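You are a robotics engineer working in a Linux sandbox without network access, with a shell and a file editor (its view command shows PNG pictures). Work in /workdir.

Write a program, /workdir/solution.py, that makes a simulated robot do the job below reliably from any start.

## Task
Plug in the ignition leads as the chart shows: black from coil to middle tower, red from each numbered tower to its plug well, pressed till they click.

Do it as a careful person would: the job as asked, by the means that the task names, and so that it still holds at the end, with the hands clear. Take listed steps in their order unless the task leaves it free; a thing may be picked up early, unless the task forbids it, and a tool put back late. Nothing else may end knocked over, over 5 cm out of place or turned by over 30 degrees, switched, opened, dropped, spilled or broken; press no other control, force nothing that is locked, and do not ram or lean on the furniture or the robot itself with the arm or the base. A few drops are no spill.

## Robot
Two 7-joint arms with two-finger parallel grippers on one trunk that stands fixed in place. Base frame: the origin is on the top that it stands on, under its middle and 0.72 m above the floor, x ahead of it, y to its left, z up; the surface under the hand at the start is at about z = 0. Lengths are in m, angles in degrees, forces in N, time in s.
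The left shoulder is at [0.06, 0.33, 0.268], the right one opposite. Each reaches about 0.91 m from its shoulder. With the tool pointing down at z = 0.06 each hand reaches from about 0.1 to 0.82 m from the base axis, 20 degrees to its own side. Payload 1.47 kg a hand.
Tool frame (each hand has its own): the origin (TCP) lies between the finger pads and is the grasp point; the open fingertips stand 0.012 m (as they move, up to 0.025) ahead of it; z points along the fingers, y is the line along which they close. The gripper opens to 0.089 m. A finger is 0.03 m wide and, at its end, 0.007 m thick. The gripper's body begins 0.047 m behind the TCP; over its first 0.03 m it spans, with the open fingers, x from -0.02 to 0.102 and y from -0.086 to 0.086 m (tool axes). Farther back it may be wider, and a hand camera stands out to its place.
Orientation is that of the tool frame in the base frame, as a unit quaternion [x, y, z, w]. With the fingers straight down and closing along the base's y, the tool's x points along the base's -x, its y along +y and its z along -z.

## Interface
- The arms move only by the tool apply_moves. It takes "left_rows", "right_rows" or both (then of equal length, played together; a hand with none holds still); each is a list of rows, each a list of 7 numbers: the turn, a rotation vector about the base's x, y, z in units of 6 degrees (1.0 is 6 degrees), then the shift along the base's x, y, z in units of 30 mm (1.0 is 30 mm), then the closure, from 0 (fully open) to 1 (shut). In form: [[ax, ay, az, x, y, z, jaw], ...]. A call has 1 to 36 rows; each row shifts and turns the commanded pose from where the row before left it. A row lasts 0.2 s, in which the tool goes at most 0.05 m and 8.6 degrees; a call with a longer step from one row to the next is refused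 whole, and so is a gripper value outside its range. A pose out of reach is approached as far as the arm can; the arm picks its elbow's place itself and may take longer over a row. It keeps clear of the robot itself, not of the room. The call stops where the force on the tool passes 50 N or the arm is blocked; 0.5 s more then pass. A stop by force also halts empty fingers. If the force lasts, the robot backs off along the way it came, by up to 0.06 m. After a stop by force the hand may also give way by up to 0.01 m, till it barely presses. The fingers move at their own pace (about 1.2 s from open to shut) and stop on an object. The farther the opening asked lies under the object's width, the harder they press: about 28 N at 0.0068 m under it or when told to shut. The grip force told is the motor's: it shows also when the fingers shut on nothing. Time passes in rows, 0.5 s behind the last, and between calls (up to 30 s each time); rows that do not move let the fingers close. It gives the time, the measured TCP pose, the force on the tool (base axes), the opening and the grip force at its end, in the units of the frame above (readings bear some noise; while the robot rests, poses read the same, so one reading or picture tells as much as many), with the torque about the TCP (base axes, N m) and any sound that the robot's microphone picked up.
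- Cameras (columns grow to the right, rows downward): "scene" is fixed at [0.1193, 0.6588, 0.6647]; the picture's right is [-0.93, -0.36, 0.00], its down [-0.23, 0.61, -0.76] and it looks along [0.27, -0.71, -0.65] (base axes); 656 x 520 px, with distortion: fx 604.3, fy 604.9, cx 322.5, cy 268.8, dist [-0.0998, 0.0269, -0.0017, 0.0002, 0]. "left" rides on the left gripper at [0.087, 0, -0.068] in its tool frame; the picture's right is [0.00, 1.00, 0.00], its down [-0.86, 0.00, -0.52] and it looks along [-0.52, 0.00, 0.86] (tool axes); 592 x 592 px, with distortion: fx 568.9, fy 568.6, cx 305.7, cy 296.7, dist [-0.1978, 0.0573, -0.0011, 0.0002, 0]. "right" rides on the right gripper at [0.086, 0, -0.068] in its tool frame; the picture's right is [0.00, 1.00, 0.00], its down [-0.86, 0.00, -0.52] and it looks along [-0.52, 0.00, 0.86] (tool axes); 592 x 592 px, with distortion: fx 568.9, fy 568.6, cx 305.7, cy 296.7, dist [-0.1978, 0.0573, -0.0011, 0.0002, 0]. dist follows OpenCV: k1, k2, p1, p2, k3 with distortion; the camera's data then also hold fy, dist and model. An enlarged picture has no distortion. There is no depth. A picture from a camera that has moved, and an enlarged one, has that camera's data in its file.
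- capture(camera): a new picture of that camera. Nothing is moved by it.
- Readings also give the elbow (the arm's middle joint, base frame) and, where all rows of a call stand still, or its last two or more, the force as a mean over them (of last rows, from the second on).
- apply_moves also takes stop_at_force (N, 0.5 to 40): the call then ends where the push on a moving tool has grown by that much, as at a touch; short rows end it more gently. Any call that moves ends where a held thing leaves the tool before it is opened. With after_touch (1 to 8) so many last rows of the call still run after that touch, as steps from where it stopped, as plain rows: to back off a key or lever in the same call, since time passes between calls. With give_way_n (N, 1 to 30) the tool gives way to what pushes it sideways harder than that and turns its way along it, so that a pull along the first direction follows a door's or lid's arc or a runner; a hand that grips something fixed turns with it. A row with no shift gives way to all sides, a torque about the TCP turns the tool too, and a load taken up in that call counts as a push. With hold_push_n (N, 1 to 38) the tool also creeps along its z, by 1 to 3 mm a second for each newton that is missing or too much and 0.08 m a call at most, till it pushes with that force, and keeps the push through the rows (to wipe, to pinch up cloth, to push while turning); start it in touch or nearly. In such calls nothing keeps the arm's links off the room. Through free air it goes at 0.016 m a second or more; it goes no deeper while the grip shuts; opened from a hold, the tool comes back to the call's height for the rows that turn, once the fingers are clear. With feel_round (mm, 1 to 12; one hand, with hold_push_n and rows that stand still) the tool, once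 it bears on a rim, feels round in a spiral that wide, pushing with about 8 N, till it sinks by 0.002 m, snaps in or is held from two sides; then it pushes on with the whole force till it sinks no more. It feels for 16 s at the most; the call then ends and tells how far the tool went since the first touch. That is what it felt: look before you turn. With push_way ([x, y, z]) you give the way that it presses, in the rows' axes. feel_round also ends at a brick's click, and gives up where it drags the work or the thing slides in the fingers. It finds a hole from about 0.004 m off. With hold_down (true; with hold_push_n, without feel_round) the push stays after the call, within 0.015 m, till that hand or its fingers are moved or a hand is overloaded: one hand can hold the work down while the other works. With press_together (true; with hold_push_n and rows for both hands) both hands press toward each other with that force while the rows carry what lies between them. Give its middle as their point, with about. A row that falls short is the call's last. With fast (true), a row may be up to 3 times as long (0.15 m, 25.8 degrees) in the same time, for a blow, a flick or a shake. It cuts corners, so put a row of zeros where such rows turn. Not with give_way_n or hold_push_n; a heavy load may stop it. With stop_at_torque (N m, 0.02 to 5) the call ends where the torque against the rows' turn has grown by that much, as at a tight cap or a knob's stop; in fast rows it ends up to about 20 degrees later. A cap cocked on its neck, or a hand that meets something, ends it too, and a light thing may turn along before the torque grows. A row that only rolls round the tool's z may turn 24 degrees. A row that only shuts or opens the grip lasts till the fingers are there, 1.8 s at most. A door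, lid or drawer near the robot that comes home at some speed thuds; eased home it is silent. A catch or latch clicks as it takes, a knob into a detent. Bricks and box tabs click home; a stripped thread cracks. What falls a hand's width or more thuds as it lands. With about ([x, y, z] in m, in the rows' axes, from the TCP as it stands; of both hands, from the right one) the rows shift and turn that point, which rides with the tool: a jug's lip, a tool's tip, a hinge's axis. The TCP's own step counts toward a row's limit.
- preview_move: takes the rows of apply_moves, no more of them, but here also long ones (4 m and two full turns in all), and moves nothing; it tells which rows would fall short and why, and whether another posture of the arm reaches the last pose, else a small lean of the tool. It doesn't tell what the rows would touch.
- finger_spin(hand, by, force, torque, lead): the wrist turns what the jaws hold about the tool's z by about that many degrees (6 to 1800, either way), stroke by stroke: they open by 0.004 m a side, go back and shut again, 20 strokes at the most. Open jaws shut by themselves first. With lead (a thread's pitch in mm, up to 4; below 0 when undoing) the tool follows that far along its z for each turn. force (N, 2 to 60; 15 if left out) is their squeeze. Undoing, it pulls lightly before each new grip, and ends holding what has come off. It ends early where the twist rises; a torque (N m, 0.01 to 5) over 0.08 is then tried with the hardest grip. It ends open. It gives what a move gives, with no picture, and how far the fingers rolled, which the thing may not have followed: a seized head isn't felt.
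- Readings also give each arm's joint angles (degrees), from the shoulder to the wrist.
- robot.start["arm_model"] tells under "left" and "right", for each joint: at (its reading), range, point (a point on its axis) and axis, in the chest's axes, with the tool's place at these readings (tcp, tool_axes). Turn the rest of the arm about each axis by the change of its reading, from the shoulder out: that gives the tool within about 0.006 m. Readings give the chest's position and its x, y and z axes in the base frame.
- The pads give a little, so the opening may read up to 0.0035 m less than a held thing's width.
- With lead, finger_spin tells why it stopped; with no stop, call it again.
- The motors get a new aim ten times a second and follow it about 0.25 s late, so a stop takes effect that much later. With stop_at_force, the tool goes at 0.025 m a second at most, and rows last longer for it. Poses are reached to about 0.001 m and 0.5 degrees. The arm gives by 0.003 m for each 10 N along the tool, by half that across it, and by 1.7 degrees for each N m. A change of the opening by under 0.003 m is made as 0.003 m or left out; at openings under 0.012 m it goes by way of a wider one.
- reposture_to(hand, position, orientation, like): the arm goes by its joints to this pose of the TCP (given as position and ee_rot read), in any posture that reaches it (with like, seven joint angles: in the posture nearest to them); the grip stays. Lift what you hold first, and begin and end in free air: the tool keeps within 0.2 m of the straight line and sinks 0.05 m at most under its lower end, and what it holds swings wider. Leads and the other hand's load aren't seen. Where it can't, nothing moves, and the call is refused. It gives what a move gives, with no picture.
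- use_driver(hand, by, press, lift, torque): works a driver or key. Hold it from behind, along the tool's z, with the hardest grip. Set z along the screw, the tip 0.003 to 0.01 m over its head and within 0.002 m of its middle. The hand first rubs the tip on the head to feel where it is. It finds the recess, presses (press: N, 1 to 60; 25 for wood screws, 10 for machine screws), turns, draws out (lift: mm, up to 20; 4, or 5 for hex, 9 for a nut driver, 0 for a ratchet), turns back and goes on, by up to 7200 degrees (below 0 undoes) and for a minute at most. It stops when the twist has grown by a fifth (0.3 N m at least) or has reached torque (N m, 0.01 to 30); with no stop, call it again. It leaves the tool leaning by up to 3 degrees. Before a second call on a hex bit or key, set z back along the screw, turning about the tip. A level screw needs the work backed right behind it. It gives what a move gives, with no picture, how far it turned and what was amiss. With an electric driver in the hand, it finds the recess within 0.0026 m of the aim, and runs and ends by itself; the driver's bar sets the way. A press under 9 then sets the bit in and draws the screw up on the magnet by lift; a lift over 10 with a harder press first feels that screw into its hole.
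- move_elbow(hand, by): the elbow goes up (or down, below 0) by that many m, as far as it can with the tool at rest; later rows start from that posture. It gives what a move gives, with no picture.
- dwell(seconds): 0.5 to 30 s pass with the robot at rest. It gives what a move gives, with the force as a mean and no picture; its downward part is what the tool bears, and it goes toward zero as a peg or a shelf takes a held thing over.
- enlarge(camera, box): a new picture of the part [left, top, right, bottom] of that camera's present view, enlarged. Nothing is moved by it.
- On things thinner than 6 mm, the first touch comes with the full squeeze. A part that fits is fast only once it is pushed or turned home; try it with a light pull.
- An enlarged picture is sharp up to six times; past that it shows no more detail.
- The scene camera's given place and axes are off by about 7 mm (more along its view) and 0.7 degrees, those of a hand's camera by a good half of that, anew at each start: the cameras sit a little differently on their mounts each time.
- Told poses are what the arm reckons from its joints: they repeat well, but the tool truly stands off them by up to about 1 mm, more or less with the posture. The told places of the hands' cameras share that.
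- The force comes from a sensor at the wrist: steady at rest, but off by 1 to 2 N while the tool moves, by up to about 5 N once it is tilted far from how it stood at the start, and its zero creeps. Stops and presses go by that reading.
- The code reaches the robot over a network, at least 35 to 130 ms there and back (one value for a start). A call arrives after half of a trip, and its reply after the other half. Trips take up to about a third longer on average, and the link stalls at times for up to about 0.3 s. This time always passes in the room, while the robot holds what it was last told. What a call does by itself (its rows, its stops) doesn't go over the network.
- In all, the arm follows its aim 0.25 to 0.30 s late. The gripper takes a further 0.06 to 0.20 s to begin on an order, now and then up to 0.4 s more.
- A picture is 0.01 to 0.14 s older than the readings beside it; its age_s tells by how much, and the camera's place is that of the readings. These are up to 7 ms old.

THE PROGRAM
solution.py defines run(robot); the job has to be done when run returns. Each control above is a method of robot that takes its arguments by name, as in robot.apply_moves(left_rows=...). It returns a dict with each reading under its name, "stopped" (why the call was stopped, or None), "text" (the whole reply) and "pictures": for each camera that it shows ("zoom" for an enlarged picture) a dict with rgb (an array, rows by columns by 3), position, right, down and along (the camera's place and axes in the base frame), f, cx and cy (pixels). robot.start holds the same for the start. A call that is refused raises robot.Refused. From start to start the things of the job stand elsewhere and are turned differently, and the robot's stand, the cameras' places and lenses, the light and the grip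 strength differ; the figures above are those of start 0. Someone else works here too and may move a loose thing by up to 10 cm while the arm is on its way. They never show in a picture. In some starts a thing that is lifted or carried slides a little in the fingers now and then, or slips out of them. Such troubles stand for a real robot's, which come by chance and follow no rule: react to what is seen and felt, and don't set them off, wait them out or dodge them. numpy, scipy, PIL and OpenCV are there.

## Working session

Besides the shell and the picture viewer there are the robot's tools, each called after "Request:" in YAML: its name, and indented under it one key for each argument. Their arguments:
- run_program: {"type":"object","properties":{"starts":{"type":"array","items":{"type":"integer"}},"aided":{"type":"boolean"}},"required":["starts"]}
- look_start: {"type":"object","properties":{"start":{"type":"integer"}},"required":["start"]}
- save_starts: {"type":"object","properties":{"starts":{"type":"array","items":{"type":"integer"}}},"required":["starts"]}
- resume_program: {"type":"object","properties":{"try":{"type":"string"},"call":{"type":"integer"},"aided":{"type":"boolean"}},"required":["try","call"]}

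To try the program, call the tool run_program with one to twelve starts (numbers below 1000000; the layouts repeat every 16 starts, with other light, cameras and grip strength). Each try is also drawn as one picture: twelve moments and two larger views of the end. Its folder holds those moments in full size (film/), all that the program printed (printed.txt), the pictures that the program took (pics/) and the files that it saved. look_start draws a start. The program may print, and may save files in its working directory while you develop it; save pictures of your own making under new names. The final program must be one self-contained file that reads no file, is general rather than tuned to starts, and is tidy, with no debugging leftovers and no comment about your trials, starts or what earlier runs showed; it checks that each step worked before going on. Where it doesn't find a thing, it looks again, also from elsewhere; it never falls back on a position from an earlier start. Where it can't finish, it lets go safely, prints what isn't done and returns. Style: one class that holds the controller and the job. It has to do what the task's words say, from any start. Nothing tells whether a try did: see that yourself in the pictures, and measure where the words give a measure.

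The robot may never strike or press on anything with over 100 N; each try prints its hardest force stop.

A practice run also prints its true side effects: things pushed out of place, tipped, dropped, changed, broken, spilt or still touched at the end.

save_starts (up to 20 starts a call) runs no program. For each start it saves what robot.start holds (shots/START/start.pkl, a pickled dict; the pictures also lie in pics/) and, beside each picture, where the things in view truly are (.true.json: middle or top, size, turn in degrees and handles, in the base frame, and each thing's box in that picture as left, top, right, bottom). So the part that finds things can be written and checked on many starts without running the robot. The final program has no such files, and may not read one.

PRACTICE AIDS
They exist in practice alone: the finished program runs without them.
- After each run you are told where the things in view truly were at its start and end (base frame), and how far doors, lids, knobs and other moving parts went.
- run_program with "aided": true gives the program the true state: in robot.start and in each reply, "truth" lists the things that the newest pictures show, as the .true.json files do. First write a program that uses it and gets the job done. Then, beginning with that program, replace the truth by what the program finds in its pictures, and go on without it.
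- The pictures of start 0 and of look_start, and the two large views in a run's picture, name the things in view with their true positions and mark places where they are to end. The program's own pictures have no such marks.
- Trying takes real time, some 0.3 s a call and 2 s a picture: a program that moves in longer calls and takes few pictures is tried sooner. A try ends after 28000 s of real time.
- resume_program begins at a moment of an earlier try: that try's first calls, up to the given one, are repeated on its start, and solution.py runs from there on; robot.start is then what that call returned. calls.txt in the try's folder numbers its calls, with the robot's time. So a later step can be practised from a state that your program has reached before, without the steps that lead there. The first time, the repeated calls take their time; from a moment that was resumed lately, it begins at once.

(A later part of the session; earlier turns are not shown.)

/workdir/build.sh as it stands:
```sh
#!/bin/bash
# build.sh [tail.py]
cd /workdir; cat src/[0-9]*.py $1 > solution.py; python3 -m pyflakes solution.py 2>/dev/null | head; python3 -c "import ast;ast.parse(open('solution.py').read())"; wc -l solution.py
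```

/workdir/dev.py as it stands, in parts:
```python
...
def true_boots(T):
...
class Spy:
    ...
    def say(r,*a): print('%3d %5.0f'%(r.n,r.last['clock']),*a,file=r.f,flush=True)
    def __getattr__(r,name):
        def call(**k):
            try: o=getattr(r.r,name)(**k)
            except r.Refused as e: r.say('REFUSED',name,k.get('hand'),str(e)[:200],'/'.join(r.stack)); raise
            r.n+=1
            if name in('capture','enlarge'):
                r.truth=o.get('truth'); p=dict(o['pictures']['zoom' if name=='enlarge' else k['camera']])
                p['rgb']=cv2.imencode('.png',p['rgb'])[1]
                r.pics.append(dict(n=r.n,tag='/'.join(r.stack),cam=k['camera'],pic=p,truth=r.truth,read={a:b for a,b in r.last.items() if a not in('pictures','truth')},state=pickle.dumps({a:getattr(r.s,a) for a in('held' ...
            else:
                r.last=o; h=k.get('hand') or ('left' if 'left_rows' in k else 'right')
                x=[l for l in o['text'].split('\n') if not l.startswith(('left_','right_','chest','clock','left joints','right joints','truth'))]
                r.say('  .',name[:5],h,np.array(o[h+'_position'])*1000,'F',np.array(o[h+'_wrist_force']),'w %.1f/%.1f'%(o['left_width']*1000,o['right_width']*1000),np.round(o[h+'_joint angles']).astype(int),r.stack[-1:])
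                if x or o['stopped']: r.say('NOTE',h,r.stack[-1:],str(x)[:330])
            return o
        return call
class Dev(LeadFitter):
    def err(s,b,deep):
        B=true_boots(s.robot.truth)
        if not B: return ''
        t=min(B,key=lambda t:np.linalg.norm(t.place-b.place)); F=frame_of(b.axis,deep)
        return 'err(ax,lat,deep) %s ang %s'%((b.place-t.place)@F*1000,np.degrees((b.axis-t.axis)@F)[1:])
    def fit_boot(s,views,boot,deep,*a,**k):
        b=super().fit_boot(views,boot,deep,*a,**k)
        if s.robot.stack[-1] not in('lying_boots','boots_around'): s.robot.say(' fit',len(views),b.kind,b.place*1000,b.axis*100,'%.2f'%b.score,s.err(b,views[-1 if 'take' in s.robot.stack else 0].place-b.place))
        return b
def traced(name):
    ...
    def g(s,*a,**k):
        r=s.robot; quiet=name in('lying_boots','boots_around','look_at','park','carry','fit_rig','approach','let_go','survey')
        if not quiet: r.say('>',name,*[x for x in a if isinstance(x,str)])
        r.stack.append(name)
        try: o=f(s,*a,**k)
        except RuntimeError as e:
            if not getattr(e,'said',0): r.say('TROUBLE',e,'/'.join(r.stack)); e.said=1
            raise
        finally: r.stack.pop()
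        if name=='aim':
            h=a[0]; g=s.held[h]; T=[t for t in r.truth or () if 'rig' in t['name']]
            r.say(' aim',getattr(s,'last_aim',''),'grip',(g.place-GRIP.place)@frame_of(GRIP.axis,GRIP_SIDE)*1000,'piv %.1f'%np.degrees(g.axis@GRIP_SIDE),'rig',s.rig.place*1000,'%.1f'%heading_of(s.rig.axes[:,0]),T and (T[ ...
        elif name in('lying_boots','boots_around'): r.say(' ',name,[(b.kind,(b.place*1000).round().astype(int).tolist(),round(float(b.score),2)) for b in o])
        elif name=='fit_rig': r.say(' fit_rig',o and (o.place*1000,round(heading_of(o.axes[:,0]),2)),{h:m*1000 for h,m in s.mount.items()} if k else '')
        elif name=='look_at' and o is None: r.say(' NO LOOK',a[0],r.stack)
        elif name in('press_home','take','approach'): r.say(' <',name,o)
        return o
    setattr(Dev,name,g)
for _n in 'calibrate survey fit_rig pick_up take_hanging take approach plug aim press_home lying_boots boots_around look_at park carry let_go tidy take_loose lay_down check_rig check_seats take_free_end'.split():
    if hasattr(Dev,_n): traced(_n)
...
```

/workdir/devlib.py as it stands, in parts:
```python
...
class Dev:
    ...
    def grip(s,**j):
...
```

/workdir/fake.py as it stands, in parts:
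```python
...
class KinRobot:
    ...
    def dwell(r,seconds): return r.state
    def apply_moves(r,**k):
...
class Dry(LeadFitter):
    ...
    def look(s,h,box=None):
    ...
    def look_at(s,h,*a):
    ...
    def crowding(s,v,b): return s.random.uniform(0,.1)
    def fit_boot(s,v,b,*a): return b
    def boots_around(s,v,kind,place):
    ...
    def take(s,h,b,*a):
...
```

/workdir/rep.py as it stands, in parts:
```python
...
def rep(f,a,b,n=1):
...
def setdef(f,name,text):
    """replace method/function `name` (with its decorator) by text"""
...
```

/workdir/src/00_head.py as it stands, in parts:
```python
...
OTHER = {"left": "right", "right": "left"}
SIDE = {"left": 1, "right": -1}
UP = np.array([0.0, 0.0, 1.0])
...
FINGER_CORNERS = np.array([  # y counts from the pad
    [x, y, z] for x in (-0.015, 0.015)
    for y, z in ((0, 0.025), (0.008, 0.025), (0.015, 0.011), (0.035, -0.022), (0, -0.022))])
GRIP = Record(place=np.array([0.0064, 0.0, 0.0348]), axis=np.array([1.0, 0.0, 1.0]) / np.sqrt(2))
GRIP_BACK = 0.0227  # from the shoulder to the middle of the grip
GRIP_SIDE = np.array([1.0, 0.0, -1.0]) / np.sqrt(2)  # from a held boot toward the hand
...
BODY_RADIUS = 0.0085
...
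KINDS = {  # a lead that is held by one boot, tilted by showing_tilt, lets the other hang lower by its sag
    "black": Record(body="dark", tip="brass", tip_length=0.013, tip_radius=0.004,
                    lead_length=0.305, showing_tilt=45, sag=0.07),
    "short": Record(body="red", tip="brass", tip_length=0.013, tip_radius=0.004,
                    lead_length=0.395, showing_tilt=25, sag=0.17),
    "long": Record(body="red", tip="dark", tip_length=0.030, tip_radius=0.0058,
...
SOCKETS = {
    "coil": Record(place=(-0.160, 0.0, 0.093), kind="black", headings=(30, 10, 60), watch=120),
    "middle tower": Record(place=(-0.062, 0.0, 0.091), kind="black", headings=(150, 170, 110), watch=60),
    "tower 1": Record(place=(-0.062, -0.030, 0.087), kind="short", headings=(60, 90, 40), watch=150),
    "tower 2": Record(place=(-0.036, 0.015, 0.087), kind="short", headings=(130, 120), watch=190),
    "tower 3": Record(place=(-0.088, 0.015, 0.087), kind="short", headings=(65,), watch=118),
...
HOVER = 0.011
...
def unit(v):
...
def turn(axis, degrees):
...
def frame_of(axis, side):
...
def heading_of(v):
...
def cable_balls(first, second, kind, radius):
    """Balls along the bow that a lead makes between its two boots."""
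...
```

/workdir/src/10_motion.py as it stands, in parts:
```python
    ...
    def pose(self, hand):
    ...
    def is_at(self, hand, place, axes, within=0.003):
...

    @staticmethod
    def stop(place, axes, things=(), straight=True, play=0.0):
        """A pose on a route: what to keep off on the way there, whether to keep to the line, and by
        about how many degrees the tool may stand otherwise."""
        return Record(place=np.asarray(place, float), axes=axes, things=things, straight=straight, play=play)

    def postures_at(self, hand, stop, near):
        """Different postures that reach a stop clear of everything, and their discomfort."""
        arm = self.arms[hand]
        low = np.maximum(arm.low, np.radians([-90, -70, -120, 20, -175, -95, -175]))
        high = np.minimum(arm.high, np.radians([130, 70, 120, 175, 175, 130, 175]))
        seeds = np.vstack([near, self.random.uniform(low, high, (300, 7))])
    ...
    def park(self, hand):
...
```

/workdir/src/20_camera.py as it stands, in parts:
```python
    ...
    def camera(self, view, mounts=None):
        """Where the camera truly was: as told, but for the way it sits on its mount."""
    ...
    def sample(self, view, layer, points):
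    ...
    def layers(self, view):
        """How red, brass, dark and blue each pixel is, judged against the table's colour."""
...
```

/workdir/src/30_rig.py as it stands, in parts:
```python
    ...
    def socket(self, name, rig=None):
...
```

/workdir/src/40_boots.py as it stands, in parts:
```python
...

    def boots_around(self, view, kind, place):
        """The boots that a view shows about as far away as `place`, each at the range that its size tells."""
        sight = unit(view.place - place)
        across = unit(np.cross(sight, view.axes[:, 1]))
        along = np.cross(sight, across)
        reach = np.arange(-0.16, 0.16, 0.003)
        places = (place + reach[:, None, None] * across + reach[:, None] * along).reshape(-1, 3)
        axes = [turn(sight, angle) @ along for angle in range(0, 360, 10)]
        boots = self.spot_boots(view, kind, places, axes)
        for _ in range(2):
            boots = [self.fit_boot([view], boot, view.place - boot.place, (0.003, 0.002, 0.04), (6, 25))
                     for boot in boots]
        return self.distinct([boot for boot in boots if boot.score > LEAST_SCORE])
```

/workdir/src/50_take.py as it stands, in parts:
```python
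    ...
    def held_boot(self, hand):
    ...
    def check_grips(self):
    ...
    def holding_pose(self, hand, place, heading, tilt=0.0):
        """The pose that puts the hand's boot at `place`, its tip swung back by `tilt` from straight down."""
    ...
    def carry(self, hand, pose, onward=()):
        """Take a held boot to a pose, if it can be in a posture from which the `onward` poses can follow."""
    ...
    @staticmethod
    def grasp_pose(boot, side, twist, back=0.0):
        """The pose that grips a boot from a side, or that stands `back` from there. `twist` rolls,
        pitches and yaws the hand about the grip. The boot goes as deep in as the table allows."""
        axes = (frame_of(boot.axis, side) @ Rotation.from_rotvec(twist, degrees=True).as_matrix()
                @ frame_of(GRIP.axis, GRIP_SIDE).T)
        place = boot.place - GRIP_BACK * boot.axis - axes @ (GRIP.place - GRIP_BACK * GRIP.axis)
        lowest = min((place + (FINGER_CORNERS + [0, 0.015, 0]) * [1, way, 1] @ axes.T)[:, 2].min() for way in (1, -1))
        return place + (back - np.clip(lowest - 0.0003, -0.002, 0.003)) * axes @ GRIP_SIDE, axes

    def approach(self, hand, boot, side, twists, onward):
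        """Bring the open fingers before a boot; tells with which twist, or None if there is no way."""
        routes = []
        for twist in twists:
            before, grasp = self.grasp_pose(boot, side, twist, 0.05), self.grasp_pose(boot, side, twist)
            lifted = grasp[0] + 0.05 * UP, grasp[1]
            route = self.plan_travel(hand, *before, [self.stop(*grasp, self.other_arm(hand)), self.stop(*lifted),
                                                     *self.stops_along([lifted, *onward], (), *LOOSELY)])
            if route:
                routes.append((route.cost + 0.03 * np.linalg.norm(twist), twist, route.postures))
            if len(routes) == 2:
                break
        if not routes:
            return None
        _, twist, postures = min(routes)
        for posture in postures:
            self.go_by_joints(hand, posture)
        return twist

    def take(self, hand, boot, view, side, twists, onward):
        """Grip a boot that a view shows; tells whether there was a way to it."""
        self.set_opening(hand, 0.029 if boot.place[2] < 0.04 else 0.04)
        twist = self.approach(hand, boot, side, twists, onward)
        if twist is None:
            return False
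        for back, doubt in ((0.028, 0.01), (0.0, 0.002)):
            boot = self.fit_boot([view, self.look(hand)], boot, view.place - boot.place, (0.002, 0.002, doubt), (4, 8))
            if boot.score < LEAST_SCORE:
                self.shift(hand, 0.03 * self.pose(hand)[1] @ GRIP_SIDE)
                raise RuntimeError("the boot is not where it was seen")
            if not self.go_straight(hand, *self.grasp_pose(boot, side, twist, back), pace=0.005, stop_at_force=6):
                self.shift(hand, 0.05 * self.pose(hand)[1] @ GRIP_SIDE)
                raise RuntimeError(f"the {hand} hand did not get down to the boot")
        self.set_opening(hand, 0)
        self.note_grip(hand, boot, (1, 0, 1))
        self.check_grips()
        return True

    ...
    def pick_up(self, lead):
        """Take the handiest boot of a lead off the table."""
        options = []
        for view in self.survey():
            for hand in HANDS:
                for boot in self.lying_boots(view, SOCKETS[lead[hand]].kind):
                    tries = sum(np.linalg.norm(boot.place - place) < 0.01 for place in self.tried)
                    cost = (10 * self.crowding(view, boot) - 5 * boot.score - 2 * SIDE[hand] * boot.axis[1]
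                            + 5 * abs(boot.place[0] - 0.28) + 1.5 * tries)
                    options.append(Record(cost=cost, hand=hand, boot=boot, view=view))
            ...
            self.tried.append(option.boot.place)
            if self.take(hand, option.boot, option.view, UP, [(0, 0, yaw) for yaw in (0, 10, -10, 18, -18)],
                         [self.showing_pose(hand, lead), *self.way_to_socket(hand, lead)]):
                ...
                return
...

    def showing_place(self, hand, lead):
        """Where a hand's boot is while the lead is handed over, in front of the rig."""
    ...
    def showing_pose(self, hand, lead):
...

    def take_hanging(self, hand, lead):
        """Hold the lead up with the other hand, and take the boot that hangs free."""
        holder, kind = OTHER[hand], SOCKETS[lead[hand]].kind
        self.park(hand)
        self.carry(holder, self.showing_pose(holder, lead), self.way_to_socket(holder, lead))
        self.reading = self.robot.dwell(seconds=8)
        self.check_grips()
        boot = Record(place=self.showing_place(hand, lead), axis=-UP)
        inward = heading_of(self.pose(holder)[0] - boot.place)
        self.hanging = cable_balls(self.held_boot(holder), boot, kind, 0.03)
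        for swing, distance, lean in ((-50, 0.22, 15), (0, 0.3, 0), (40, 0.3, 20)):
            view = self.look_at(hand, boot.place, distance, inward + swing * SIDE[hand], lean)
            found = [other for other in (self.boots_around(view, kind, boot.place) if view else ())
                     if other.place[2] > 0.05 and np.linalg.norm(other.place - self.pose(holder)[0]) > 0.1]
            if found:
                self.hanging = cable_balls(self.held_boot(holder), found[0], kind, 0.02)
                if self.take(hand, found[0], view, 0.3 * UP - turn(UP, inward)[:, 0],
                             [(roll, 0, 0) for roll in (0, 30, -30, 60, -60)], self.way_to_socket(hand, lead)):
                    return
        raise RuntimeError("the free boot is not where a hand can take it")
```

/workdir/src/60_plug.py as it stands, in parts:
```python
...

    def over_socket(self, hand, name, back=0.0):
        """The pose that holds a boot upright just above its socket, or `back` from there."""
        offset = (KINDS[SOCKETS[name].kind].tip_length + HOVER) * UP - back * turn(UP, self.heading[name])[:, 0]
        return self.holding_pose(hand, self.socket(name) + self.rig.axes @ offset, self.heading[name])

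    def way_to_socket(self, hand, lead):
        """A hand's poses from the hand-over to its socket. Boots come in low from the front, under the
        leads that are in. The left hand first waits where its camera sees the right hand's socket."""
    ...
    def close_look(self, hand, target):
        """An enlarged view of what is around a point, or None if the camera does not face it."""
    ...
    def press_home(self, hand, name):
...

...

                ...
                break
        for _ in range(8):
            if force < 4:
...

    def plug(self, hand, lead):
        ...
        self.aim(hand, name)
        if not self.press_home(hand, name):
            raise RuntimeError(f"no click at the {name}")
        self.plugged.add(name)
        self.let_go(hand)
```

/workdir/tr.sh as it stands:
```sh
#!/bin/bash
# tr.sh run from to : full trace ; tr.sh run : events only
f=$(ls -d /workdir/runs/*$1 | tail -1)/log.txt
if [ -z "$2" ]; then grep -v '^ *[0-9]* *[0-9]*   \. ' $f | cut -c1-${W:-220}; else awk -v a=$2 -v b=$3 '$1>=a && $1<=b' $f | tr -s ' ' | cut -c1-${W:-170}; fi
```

View /workdir/v/a.png

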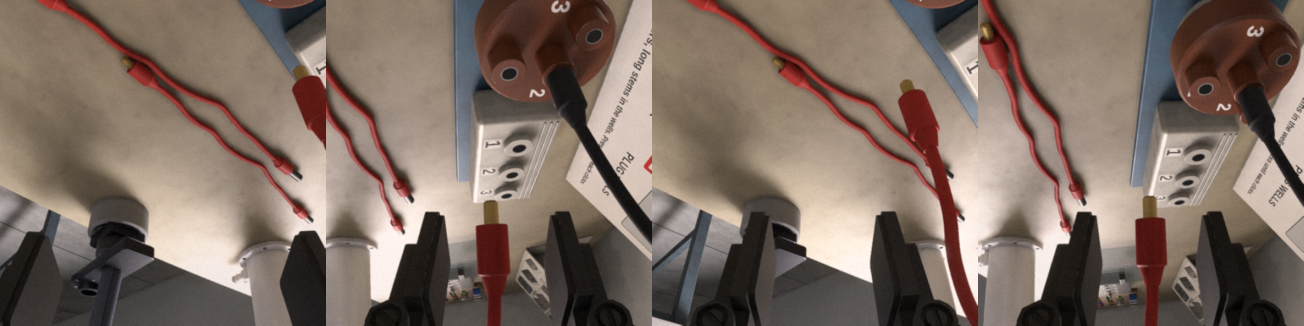

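```bash
cd /workdir && cat > /tmp/e.py <<'EOF'
import sys; sys.path.insert(0,'/workdir')
from rep import *
setdef('50','grasp_pose','''
    @staticmethod
    def grasp_pose(boot, side, twist, back=0.0):
        """The pose that grips a boot from a side, or that stands `back` from there. `twist` rolls,
        pitches and yaws the hand about the grip. The boot goes as deep in as the table allows."""
        axes = (frame_of(boot.axis, side) @ Rotation.from_rotvec(twist, degrees=True).as_matrix()
                @ frame_of(GRIP.axis, GRIP_SIDE).T)
        place = boot.place - GRIP_BACK * boot.axis - axes @ (GRIP.place - GRIP_BACK * GRIP.axis)
        lowest = min((place + (FINGER_CORNERS + [0, 0.015, 0]) * [1, way, 1] @ axes.T)[:, 2].min() for way in (1, -1))
        return place + (back - min(lowest + 0.0015, 0.003)) * axes @ GRIP_SIDE, axes
''')
rep('50','''                routes.append((route.cost + 0.03 * np.linalg.norm(twist), twist, route.postures))
            if len(routes) == 2:
                break''','''                routes.append((route.cost + np.abs(twist) @ (0.03, 0.3, 0.5), twist, route.postures))
            if len(routes) == 2:
                break''')
rep('50','''            boot = self.fit_boot([view, self.look(hand)], boot, view.place - boot.place, (0.002, 0.002, doubt), (4, 8))
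''','''            near = self.look(hand)
            boot = self.fit_boot([view, near], boot, view.place - boot.place, (0.002, 0.002, doubt), (4, 8))
            if boot.place[2] < BODY_RADIUS + 0.004 and abs(boot.axis[2]) < 0.1:
                boot = self.fit_boot([near], self.laid_flat(boot, near), UP, (0.002, 0.001, 0), (3, 0))
''')
rep('40','''    def boots_around(self''','''    def laid_flat(self, boot, view):
        """The boot, moved along a view's line of sight till it lies on the table."""
        sight = boot.place - self.camera(view)[0]
        return Record(kind=boot.kind, place=boot.place + sight * (BODY_RADIUS - boot.place[2]) / sight[2],
                      axis=unit(boot.axis * [1, 1, 0]))

    def boots_around(self''')
rep('50','for yaw in (0, 10, -10, 18, -18)','for yaw in (0, 5, -5, 10, -10, 18, -18)')
setdef('50','take_hanging','''
    def take_hanging(self, hand, lead):
        """Hold the lead up with the other hand, and take the boot that hangs free."""
        holder, kind = OTHER[hand], SOCKETS[lead[hand]].kind
        self.park(hand)
        if not self.is_at(holder, *self.showing_pose(holder, lead), 0.01):
            self.carry(holder, self.showing_pose(holder, lead), self.way_to_socket(holder, lead))
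        self.reading = self.robot.dwell(seconds=8)
        self.check_grips()
        boot = Record(place=self.showing_place(hand, lead), axis=-UP)
        inward = heading_of(self.pose(holder)[0] - boot.place)
        self.hanging = cable_balls(self.held_boot(holder), boot, kind, 0.03)
        for swing, distance, lean in ((-50, 0.24, 15), (-20, 0.3, 0), (40, 0.3, 20)):
            view = self.look_at(hand, boot.place, distance, inward + swing * SIDE[hand], lean)
            found = [other for other in (self.boots_around(view, kind, boot.place) if view else ())
                     if other.place[2] > 0.05 and np.linalg.norm(other.place - self.pose(holder)[0]) > 0.1]
            if found:
                boot = max(found, key=lambda other: other.score - 2 * abs(other.place[2] - boot.place[2]))
                self.hanging = cable_balls(self.held_boot(holder), boot, kind, 0.02)
                if self.take(hand, boot, view, 0.3 * UP - turn(UP, inward)[:, 0],
                             [(roll, 0, 0) for roll in (0, 30, -30, 60, -60)], self.way_to_socket(hand, lead)):
                    return
        raise RuntimeError("the free boot is not where a hand can take it")
''')
setdef('60','over_socket','''
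    def over_socket(self, hand, name, back=0.0):
        """The pose that holds a boot upright with its tip just above its socket, or `back` from there."""
        offset = HOVER * UP - back * turn(UP, self.heading[name])[:, 0]
        place, axes = self.holding_pose(hand, self.socket(name) + self.rig.axes @ offset, self.heading[name])
        return place - KINDS[SOCKETS[name].kind].tip_length * axes @ (self.held[hand] or GRIP).axis, axes
''')
setdef('60','press_home','''
    def tip_showing(self, hand, name):
        """How much of a boot's tip a hand's camera sees above a socket's mouth."""
        shape, mouth = KINDS[SOCKETS[name].kind], self.socket(name)
        view = self.close_look(hand, mouth)
        toward = unit((view.place - mouth) * [1, 1, 0])
        heights, across = np.arange(-0.001, shape.tip_length, 0.0002), np.linspace(-0.002, 0.002, 5)
        points = (mouth + shape.tip_radius * toward + heights[:, None, None] * UP
                  + across[:, None] * np.cross(UP, toward))
        return 0.0002 * (np.median(self.sample(view, self.layers(view)[shape.tip], points), axis=1) > 0.5).sum()

    def press_home(self, hand, name):
        """Press the boot into its socket, giving way sideways; tells whether it went home."""
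        def height():
            return self.held_boot(hand).place[2] - self.socket(name)[2]

        def push(by):
            sideways = np.clip(0.0002 * (self.force(hand) - rest), -0.0015, 0.0015) * [1, 1, 0]
            self.shift(hand, sideways - by * UP, pace=0.001)
            return (self.force(hand) - rest)[2]

        rest, length = self.force(hand), KINDS[SOCKETS[name].kind].tip_length
        self.shift(hand, (length - 0.005 - height()) * UP, pace=0.002, stop_at_force=8)
        if height() > length - 0.002:
            self.reading = self.robot.apply_moves(**{hand + "_rows": [[0] * 6 + [1]] * 2}, hold_push_n=10,
                                                  feel_round=5, push_way=[0, 0, -1])
        if height() > length - 0.002:
            return False
        clicked = False
        for _ in range(30):
            force = push(float(np.clip(height() - 0.008, 0.0025, 0.005)))
            clicked = clicked or "snap" in str(self.reading.get("heard"))
            if force > (18 if clicked else 32 if height() < 0.002 else 42) or height() < -0.005:
                break
        for _ in range(8):
            if force < 4:
                break
            force = push(-min(0.0003 * force, 0.004))
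        return self.tip_showing(hand, name) < 0.0015 or clicked
''')
rep('60','''        if not self.press_home(hand, name):
            raise''','''        if not self.press_home(hand, name):
            self.shift(hand, (self.over_socket(hand, name)[0][2] - self.pose(hand)[0][2]) * UP, pace=0.002)
            raise''')
rep('70','for _ in range(8):','for _ in range(10):')
s=open('/workdir/dev.py').read()
s=s.replace("r.say('REFUSED',name,k.get('hand'),str(e)[:200],","r.say('REFUSED',name,k.get('hand'),np.round(k.get('like',0)),str(e)[:60],")
s=s.replace("elif name in('press_home','take','approach')","elif name in('press_home','take','approach','tip_showing')").replace("let_go tidy","tip_showing let_go tidy").replace("'let_go','survey')","'let_go','survey','tip_showing')")
s=s.replace("class Dev(LeadFitter):\n","""class Dev(LeadFitter):
    def press_home(s,hand,name):
        s.pressing=name; o=super().press_home(hand,name); s.pressing=None
        s.robot.say(' seat',[(b.kind,(b.place-s.socket(name))*1000) for b in true_boots(s.robot.truth) if np.linalg.norm(b.place-s.socket(name))<.02]); return o
    def shift(s,hand,*a,**k):
        o=super().shift(hand,*a,**k)
        if getattr(s,'pressing',None) and s.force(hand)[2]>11: n=s.pressing; s.pressing=None; s.tip_showing(hand,n)
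        return o
""")
open('/workdir/dev.py','w').write(s)
EOF
python3 /tmp/e.py && ./build.sh dev.py && python3 fake.py 0 2
```

```text
1110 solution.pyTraceback (most recent call last):
  File "/workdir/fake.py", line 71, in <module>
    try: s.run()
         ~~~~~^^
  File "all", line 1027, in run
  File "all", line 1014, in fit_lead
  File "all", line 817, in pick_up
  File "/workdir/fake.py", line 49, in take
    ok=super().take(h,b,*a); s.notes.append('%s%s'%(h[0].upper() if b.place[2]<.03 else h[0],'' if ok else '!'))
  File "all", line 784, in take
  File "all", line 673, in laid_flat
  File "all", line 449, in camera
AttributeError: 'types.SimpleNamespace' object has no attribute 'axes'
```

```bash
cd /workdir && sed -i 's/    def fit_boot(s,v,b,\*a): return b/    def fit_boot(s,v,b,*a): return b\n    def laid_flat(s,b,v): return b/' fake.py && python3 fake.py 0 2
```

```text
Trying again: no way for the right hand to carry its boot.
0 0 [0.42 0.06] -100 R l mr cl R l w3 t3 R l w2 t2 R l w1 t1 calls 214 34s
2 0 [ 0.4  -0.04] -90 R l mr cl L r w3 t3 L r w2 t2 R l w1 t1 calls 210 24s
```

Request:
run_program:
  starts: [0,2]
  aided: true

```text
start 0: the program ran to its end; ended at 650 s after 418 calls; force stops 1, the hardest at 56 N; side effects: ig plug2 lead a is still touched; ig plug2 lead b is still touched; picture: runs/012_start0/film.png
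truly, at the start (base frame, m): coil lead middle [0.167, -0.025, 0.005]; short lead boot middle [0.175, 0.115, 0.009], turned 25.0 degrees; short lead boot middle [0.16, -0.164, 0.009], turned 175.0 degrees; spark plug lead middle [0.226, -0.054, 0.005]; short lead boot middle [0.24, 0.13, 0.009], turned 168.0 degrees; long lead boot middle [0.203, -0.246, 0.009], turned -14.0 degrees; spark plug lead middle [0.262, 0.067, 0.005]; short lead boot middle [0.265, 0.252, 0.009], turned 4.0 degrees; long lead boot middle [0.256, -0.126, 0.009], turned 179.0 degrees; spark plug lead middle [0.302, -0.007, 0.005]; short lead boot middle [0.31, 0.177, 0.009], turned -1.0 degrees; long lead boot middle [0.294, -0.2, 0.009], turned 180.0 degrees; ignition rig middle [0.42, 0.06, 0.046], turned -100.0 degrees; ignition chart middle [0.61, 0.009, 0.133], turned -95.0 degrees
truly, at the end (base frame, m): coil lead middle [0.449, 0.141, 0.178]; short lead boot middle [0.449, 0.194, 0.104], turned -71.0 degrees; short lead boot middle [0.443, 0.095, 0.102], turned -109.0 degrees; spark plug lead middle [0.227, -0.054, 0.005]; short lead boot middle [0.248, 0.129, 0.009], turned -6.0 degrees; spark plug lead middle [0.358, 0.052, 0.217]; short lead boot middle [0.314, 0.153, 0.147], turned -83.0 degrees; long lead boot middle [0.393, -0.022, 0.103], turned 171.0 degrees; spark plug lead middle [0.427, -0.012, 0.142]; long lead boot middle [0.427, -0.121, 0.068], turned -149.0 degrees; ignition rig middle [0.438, 0.034, 0.046], turned -94.0 degrees; ignition chart middle [0.61, 0.009, 0.133], turned -95.0 degrees
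Trying again: the right arm did not get to its place.
Trying again: the right arm did not get to its place.
Trying again: no click at the well 2.
Trying again: no click at the well 2.
Trying again: no click at the well 2.
Trying again: no click at the well 2.
Trying again: no click at the well 2.
Trying again: no click at the well 2.
Trying again: no click at the well 2.
Trying again: no click at the well 2.
Traceback (most recent call last):
  File "solution.py", line 1108, in run
    try: s.run()
         ~~~~~^^
  File "solution.py", line 1027, in run
    self.fit_lead(lead)
    ~~~~~~~~~~~~~^^^^^^
  File "solution.py", line 1022, in fit_lead
    raise RuntimeError("too many tries")
RuntimeError: too many tries

plugged 4 real 986 s

start 2: the program ran to its end; ended at 658 s after 405 calls; force stops 0; side effects: none; picture: runs/012_start2/film.png
truly, at the start (base frame, m): coil lead middle [0.148, 0.037, 0.005]; short lead boot middle [0.171, 0.175, 0.009], turned 18.0 degrees; short lead boot middle [0.124, -0.1, 0.009], turned 168.0 degrees; spark plug lead middle [0.283, -0.16, 0.005]; short lead boot middle [0.267, 0.024, 0.009], turned 6.0 degrees; long lead boot middle [0.298, -0.353, 0.009], turned -173.0 degrees; spark plug lead middle [0.247, -0.021, 0.005]; short lead boot middle [0.25, 0.164, 0.009], turned 0.0 degrees; long lead boot middle [0.243, -0.214, 0.009], turned -179.0 degrees; spark plug lead middle [0.309, -0.073, 0.005]; short lead boot middle [0.294, 0.111, 0.009], turned 6.0 degrees; long lead boot middle [0.323, -0.265, 0.009], turned -174.0 degrees; ignition chart middle [0.593, -0.015, 0.133], turned -86.0 degrees; ignition rig middle [0.403, -0.043, 0.046], turned -90.0 degrees; fuse box lid middle [0.333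, -0.585, 0.03], turned -86.0 degrees
truly, at the end (base frame, m): coil lead middle [0.415, 0.063, 0.177]; short lead boot middle [0.404, 0.117, 0.104], turned -61.0 degrees; short lead boot middle [0.404, 0.018, 0.102], turned -124.0 degrees; spark plug lead middle [0.41, -0.079, 0.162]; short lead boot middle [0.418, 0.044, 0.099], turned 0.0 degrees; long lead boot middle [0.401, -0.198, 0.063], turned -116.0 degrees; spark plug lead middle [0.398, -0.043, 0.127]; short lead boot middle [0.374, 0.091, 0.031], turned 4.0 degrees; long lead boot middle [0.402, -0.148, 0.063], turned 172.0 degrees; spark plug lead middle [0.39, -0.045, 0.181]; short lead boot middle [0.373, 0.019, 0.098], turned -30.0 degrees; long lead boot middle [0.402, -0.099, 0.064], turned -162.0 degrees; fuse box lid middle [0.333, -0.585, 0.03], turned -86.0 degrees; main fuse middle [0.215, -0.548, 0.006], turned -86.0 degrees
Trying again: the right hand has no hold on its boot.
Trying again: the boot is not where it was seen.
plugged 8 real 1025 s
```

```bash
cd /workdir; W=190 ./tr.sh 012_start2 | grep -v -e '< approach' -e '< take' -e '> take ' -e 'lying_boots \[\]'
```

```text
  0     0 > calibrate
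 22    34  fit_rig (array([403.4, -43.5,   0. ]), np.float64(-90.37)) {'left': array([ 1. ,  2.8,  6.4, -5.6,  1.3, -6.3]), 'right': array([ -3.8,  -0.7,  -2.3,   2.9, -11.9,  -1.5])}
 22    34 > pick_up
 26    43   lying_boots [('black', [176, 185, 9], 0.65)]
 26    43   lying_boots [('black', [176, 185, 9], 0.65)]
 26    43   lying_boots [('black', [123, -112, 8], 0.69)]
 26    43   lying_boots [('black', [123, -112, 8], 0.69)]
 31    52  fit 2 black [173.6 185.6   1.3] [17.3 98.5 -2. ] 0.64 err(ax,lat,deep) [-0.4 -0.8 -7.7] ang [-0.1 -1.1]
 31    52  fit 1 black [173.5 185.2   8.5] [17.1 98.5  0. ] 0.72 err(ax,lat,deep) [-1.1 -0.7 -0.5] ang [ 0. -0.]
 33    53  fit 2 black [173.5 185.6   2.7] [17.  98.5 -1.9] 0.62 err(ax,lat,deep) [-0.5 -0.6 -6.3] ang [ 0.1 -1.1]
 33    53  fit 1 black [173.4 185.3   8.5] [17.  98.6  0. ] 0.73 err(ax,lat,deep) [-0.9 -0.6 -0.5] ang [0.1 0. ]
 34    56 NOTE left ['take'] ["stopped in row 6 (left hand): the force on the tool changed by as much as was asked; the commanded pose now lies on the row's line, as far along as the tool go
 36    58 > take_hanging right
 42    74   boots_around [('black', [266, -136, 157], 0.58)]
 45    79  fit 2 black [ 267.6 -137.1  159.6] [ -0.4 -67.1 -74.1] 0.58 err(ax,lat,deep) [ 0.2  0.6 -1.3] ang [-0.3 -1.1]
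 47    80  fit 2 black [ 267.4 -136.9  159.4] [ -0.6 -67.  -74.2] 0.58 err(ax,lat,deep) [ 0.3  0.4 -1.5] ang [-0.4 -1.2]
 49    83 > plug right
 58    96 > aim right middle tower
 60    96  fit 2 black [403.6  17.4 115.5] [   0.8   -0.3 -100. ] 0.60 err(ax,lat,deep) [-0.   0.3 -0.7] ang [ 0.5 -0.1]
 61    97  aim (2, array([ 0.4, -0.3])) grip [0.1 0.5 3.7] piv 0.4 rig [403.  -43.4   0. ] -90.4 ([0.403, -0.043, 0.046], -90.0)
 61    97 > press_home right middle tower
 62   100 NOTE right ['press_home'] ["stopped in row 9 (right hand): the force on the tool changed by as much as was asked; the commanded pose now lies on the row's line, as far along as the
 67   104  < tip_showing 0.0058000000000000005
 71   109 NOTE right ['press_home'] ['heard: snap']
 75   114  < tip_showing 0.0
 75   114  seat [('black', array([-0.4,  0.4, -0.5]))]
 75   114  < press_home True
 77   117 > plug left
 83   129 > aim left coil
 85   129  fit 2 black [404.2 117.8 117.6] [ -3.1   6.9 -99.7] 0.62 err(ax,lat,deep) [-1.   0.5  0.7] ang [0.8 2.1]
 86   130  aim (2, array([-0.1, -0.1])) grip [ 0.5 -0.2  1. ] piv 4.4 rig [403.  -43.6   0. ] -90.4 ([0.403, -0.043, 0.046], -90.0)
 86   130 > press_home left coil
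 91   136  < tip_showing 0.0056
 95   141 NOTE left ['press_home'] ['heard: snap']
100   146  < tip_showing 0.0
100   146  seat [('black', array([ 0.5,  0.6, -0.5]))]
100   146  < press_home True
105   157 > pick_up
113   167   lying_boots [('short', [296, 122, 8], 0.72), ('short', [268, 35, 8], 0.7), ('short', [252, 175, 8], 0.69)]
113   167   lying_boots [('short', [267, 35, 9], 0.7)]
113   167   lying_boots [('long', [300, -356, 8], 0.75), ('long', [244, -217, 9], 0.74), ('long', [325, -269, 9], 0.74)]
117   175  fit 2 long [ 298.7 -355.8    8.3] [  8.3 -99.6  -1.2] 0.70 err(ax,lat,deep) [-0.1  0.5 -0.7] ang [ 1.2 -0.7]
117   175  fit 1 long [ 298.5 -355.8    8.5] [  8.2 -99.7   0. ] 0.77 err(ax,lat,deep) [-0.2  0.3 -0.5] ang [1.1 0. ]
119   176  fit 2 long [ 299.2 -355.5    8.5] [  8.3 -99.7  -0.6] 0.73 err(ax,lat,deep) [-0.4  1.1 -0.5] ang [ 1.2 -0.4]
119   176  fit 1 long [ 299.2 -355.5    8.5] [  8.3 -99.7   0. ] 0.78 err(ax,lat,deep) [-0.4  1.  -0.5] ang [1.2 0. ]
120   179 NOTE right ['take'] ["stopped in row 6 (right hand): the force on the tool changed by as much as was asked; the commanded pose now lies on the row's line, as far along as the tool 
122   182 > take_hanging left
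123   184 NOTE right ['carry'] ['heard: thud', 'stopped (right hand): the held thing left the tool; the commanded pose is now the measured one']
125   186 TROUBLE the right hand has no hold on its boot take_hanging/carry
125   186 > pick_up
130   193   lying_boots [('short', [272, 67, 9], 0.71), ('short', [296, 122, 8], 0.71), ('short', [252, 175, 8], 0.71)]
130   193   lying_boots [('short', [271, 66, 9], 0.68)]
130   193   lying_boots [('long', [299, -325, 8], 0.74), ('long', [244, -217, 9], 0.74), ('long', [324, -269, 9], 0.74)]
134   201  fit 2 long [ 298.6 -324.2    8.7] [  6.1 -99.8  -0.7] 0.73 err(ax,lat,deep) [ 0.2  0.4 -0.3] ang [-0.2 -0.4]
134   201  fit 1 long [ 298.5 -324.2    8.5] [  5.9 -99.8   0. ] 0.77 err(ax,lat,deep) [ 0.2  0.3 -0.5] ang [-0.3 -0. ]
136   203  fit 2 long [ 298.7 -324.4    8.7] [  6.  -99.8  -0.5] 0.74 err(ax,lat,deep) [ 0.4  0.5 -0.3] ang [-0.3 -0.3]
136   203  fit 1 long [ 298.7 -324.4    8.5] [  5.9 -99.8   0. ] 0.78 err(ax,lat,deep) [ 0.5  0.5 -0.5] ang [-0.3 -0. ]
137   205 NOTE right ['take'] ["stopped in row 6 (right hand): the force on the tool changed by as much as was asked; the commanded pose now lies on the row's line, as far along as the tool 
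139   208 > take_hanging left
145   222   boots_around [('short', [267, 116, 164], 0.81), ('short', [293, 120, 4], 0.75), ('short', [251, 174, 6], 0.74)]
148   227  fit 2 short [271.1 119.  169.6] [  1.2  32.7 -94.5] 0.81 err(ax,lat,deep) [ 0.3  0.7 -0.6] ang [1.2 3.7]
150   228  fit 2 short [271.8 119.4 170.5] [  2.   33.1 -94.3] 0.81 err(ax,lat,deep) [-0.4  0.4  0.4] ang [1.1 4.1]
152   232 > plug right
163   247 > aim right well 3
165   247  fit 2 long [ 402.  -198.4  102.1] [  -0.4   -3.1 -100. ] 0.64 err(ax,lat,deep) [-0.1  0.1  0.3] ang [-0.2  0. ]
166   248  aim (2, array([ 0.3, -0.2])) grip [-1.   0.3  0.8] piv 1.8 rig [402.7 -43.5   0. ] -90.4 ([0.403, -0.043, 0.046], -90.0)
166   248 > press_home right well 3
172   257  < tip_showing 0.011600000000000001
178   264 NOTE right ['press_home'] ['heard: snap']
181   267  < tip_showing 0.0
181   267  seat [('long', array([-0.8,  0.6, -0.5]))]
181   267  < press_home True
183   270 > plug left
190   281 > aim left tower 3
192   281  fit 2 short [417.3  45.3 111.3] [  -0.5   -0.5 -100. ] 0.27 err(ax,lat,deep) [-0.8 -0.2  1.4] ang [-0.8  3.4]
192   281  fit 1 short [418.6  44.8 111.1] [  -0.   -1. -100.] 0.65 err(ax,lat,deep) [-0.5 -0.3  0. ] ang [-0.7  3.1]
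193   282  aim (2, array([0.4])) grip [ 0.1 -0.3  2.7] piv 0.0 rig [402.8 -43.2   0. ] -90.4 ([0.403, -0.043, 0.046], -90.0)
193   282 > press_home left tower 3
196   286  < tip_showing 0.008
204   295 NOTE left ['press_home'] ['heard: snap']
209   301  < tip_showing 0.0
209   301  seat [('short', array([ 0.1, -0.2,  0.5]))]
209   301  < press_home True
214   312 > pick_up
221   320   lying_boots [('short', [253, 175, 8], 0.71), ('short', [296, 122, 8], 0.71)]
221   320   lying_boots [('long', [244, -217, 9], 0.74), ('long', [325, -269, 9], 0.74)]
228   350  fit 2 long [ 243.9 -216.9    7.2] [  -1.9 -100.    -0.4] 0.74 err(ax,lat,deep) [-0.1  1.  -1.8] ang [ 0.7 -0.2]
228   350  fit 1 long [ 243.9 -216.7    8.5] [  -2. -100.    0.] 0.78 err(ax,lat,deep) [-0.4  1.  -0.5] ang [0.6 0. ]
230   352  fit 2 long [ 243.7 -217.     7.8] [  -1.8 -100.     0.5] 0.73 err(ax,lat,deep) [-0.   0.9 -1.2] ang [0.8 0.3]
230   352  fit 1 long [ 243.7 -216.9    8.5] [  -1.8 -100.     0. ] 0.78 err(ax,lat,deep) [-0.1  0.8 -0.5] ang [0.8 0. ]
233   358 > take_hanging left
239   373   boots_around [('short', [358, 98, 155], 0.81), ('short', [295, 123, 9], 0.74)]
243   382  fit 2 short [356.3  96.4 155.2] [ 11.5  38.  -91.8] 0.57 err(ax,lat,deep) [-0.1 -0.3 -4.9] ang [-1.6  7.2]
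245   384  fit 2 short [355.4  95.1 153.5] [ 12.2  40.2 -90.8] 0.52 err(ax,lat,deep) [-0.2  0.2 -6.4] ang [0.4 8.5]
246   385 TROUBLE the boot is not where it was seen take_hanging/take
246   385 > take_hanging left
251   399   boots_around [('short', [347, 100, 151], 0.79), ('short', [295, 121, 8], 0.75)]
254   406  fit 2 short [346.5 100.2 152.3] [ 10.4  30.6 -94.6] 0.79 err(ax,lat,deep) [ 0.4 -0.4 -4.1] ang [-1.   2.6]
256   407  fit 2 short [345.2  99.  150.8] [  9.9  34.9 -93.2] 0.70 err(ax,lat,deep) [-0.  -0.2 -6.4] ang [-0.7  5.3]
258   411 > plug right
265   424 > aim right well 2
267   424  fit 2 long [ 403.1 -146.6   99.7] [ -3.2  14.4 -98.9] 0.42 err(ax,lat,deep) [-32.  -54.8  13.7] ang [-5.8  3.4]
267   424  fit 1 long [ 402.5 -146.5   99.8] [  1.1  13.5 -99.1] 0.68 err(ax,lat,deep) [-32.4 -54.9  12.8] ang [-5.9  0.9]
268   425  aim (2, array([-0.6,  0.4])) grip [ 1.1 -2.6  0.3] piv 0.8 rig [403.6 -43.9   0. ] -90.4 ([0.403, -0.043, 0.046], -90.0)
268   425 > press_home right well 2
269   428 NOTE right ['press_home'] ["stopped in row 8 (right hand): the force on the tool changed by as much as was asked; the commanded pose now lies on the row's line, as far along as the
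270   433 NOTE right ['press_home'] ['the right tool went since the first touch: [-0.0017, 0.0015, -0.0084]', 'stopped in row 2 (right hand): it sank and bears again, or is held from two sid
273   437  < tip_showing 0.018000000000000002
279   445 NOTE right ['press_home'] ['heard: snap']
283   449  < tip_showing 0.0004
283   449  seat [('long', array([-1.1, -0.1, -0.5]))]
283   449  < press_home True
285   452 > plug left
294   471 > aim left tower 2
296   471  fit 2 short [414.5 -10.6 108.9] [ -2.6  -2.3 -99.9] 0.16 err(ax,lat,deep) [-0.5 -0.  -1.3] ang [0.4 5.5]
296   471  fit 1 short [417.9  -7.5 108.5] [   0.6   -0.1 -100. ] 0.64 err(ax,lat,deep) [ 0.  -0.2 -6. ] ang [0.5 3.3]
297   472  aim (2, array([1.1, 0.1])) grip [1.9 0.2 3.5] piv 0.1 rig [403. -43.   0.] -90.4 ([0.403, -0.043, 0.046], -90.0)
297   472 > press_home left tower 2
299   489 NOTE left ['press_home'] ['the left tool went since the first touch: [-0.0141, -0.0027, -0.0145]', 'stopped in row 2 (left hand): it sank and bears again, or is held from two sides
302   491  < tip_showing 0.0
314   505  < tip_showing 0.0
314   505  seat [('short', array([-18.2,  -4.8,  -1.4]))]
314   505  < press_home True
320   518 > pick_up
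326   526   lying_boots [('short', [296, 122, 8], 0.71)]
326   526   lying_boots [('long', [325, -269, 9], 0.74)]
331   538  fit 2 short [294.3 122.1  10.1] [-7.4 99.7  1.7] 0.60 err(ax,lat,deep) [-0.4 -1.3  1.1] ang [-0.7  1. ]
331   538  fit 1 short [294.  122.4   8.5] [-7.6 99.7  0. ] 0.76 err(ax,lat,deep) [-0.1 -1.  -0.5] ang [-0.6  0. ]
333   540  fit 2 short [294.2 122.    8.6] [-7.6 99.7  2.2] 0.57 err(ax,lat,deep) [-0.6 -1.1 -0.4] ang [-0.6  1.2]
333   540  fit 1 short [293.9 121.9   8.5] [-7.8 99.7  0. ] 0.76 err(ax,lat,deep) [-0.6 -0.9 -0.5] ang [-0.5 -0. ]
334   542 NOTE left ['take'] ["stopped in row 6 (left hand): the force on the tool changed by as much as was asked; the commanded pose now lies on the row's line, as far along as the tool go
336   545 > take_hanging right
342   561   boots_around [('long', [272, -93, 147], 0.78)]
346   569  fit 2 long [273.  -94.2 148.5] [  1.6 -19.6 -98. ] 0.76 err(ax,lat,deep) [ 0.5 -0.1 -0.4] ang [-0.9  0.4]
348   571  fit 2 long [273.3 -94.5 148.4] [  1.7 -19.  -98.2] 0.76 err(ax,lat,deep) [ 0.6  0.2 -0.2] ang [-0.9 -0. ]
350   574 > plug right
357   585 > aim right well 1
359   585  fit 2 long [402.5 -98.2 101.8] [   0.1   -0.6 -100. ] 0.43 err(ax,lat,deep) [-0.8  0.3 -0.6] ang [ 0.6 -1.8]
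359   585  fit 1 long [402.8 -98.1 101.5] [  -0.8   -0.8 -100. ] 0.65 err(ax,lat,deep) [-0.6  0.3 -0.8] ang [ 0.7 -1.2]
360   586  aim (2, array([-0.6, -0.1])) grip [-0.   0.6  2.8] piv 0.4 rig [403.2 -43.6   0. ] -90.4 ([0.403, -0.043, 0.046], -90.0)
360   586 > press_home right well 1
361   589 NOTE right ['press_home'] ["stopped in row 9 (right hand): the force on the tool changed by as much as was asked; the commanded pose now lies on the row's line, as far along as the
362   597 NOTE right ['press_home'] ['the right tool went since the first touch: [-0.0026, -0.002, -0.01]', 'stopped in row 2 (right hand): it sank and bears again, or is held from two sides
364   599  < tip_showing 0.0188
371   608 NOTE right ['press_home'] ['heard: snap']
374   611  < tip_showing 0.0006000000000000001
374   611  seat [('long', array([-0.9, -0.4,  0.5]))]
374   611  < press_home True
376   614 > plug left
385   632 > aim left tower 1
387   632  fit 2 short [374.3  17.2 111.6] [  -1.4   -2.8 -100. ] 0.59 err(ax,lat,deep) [-1.1  0.2 -0.4] ang [-0.4  1.2]
388   633  aim (2, array([-0. , -0.3])) grip [-0.3  0.5 -0.7] piv 0.5 rig [403.4 -43.7   0. ] -90.4 ([0.403, -0.043, 0.046], -90.0)
388   633 > press_home left tower 1
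394   639  < tip_showing 0.0044
397   643 NOTE left ['press_home'] ['heard: snap']
400   646  < tip_showing 0.0
400   646  seat [('short', array([-1.3,  0. , -0.5]))]
400   646  < press_home True
```

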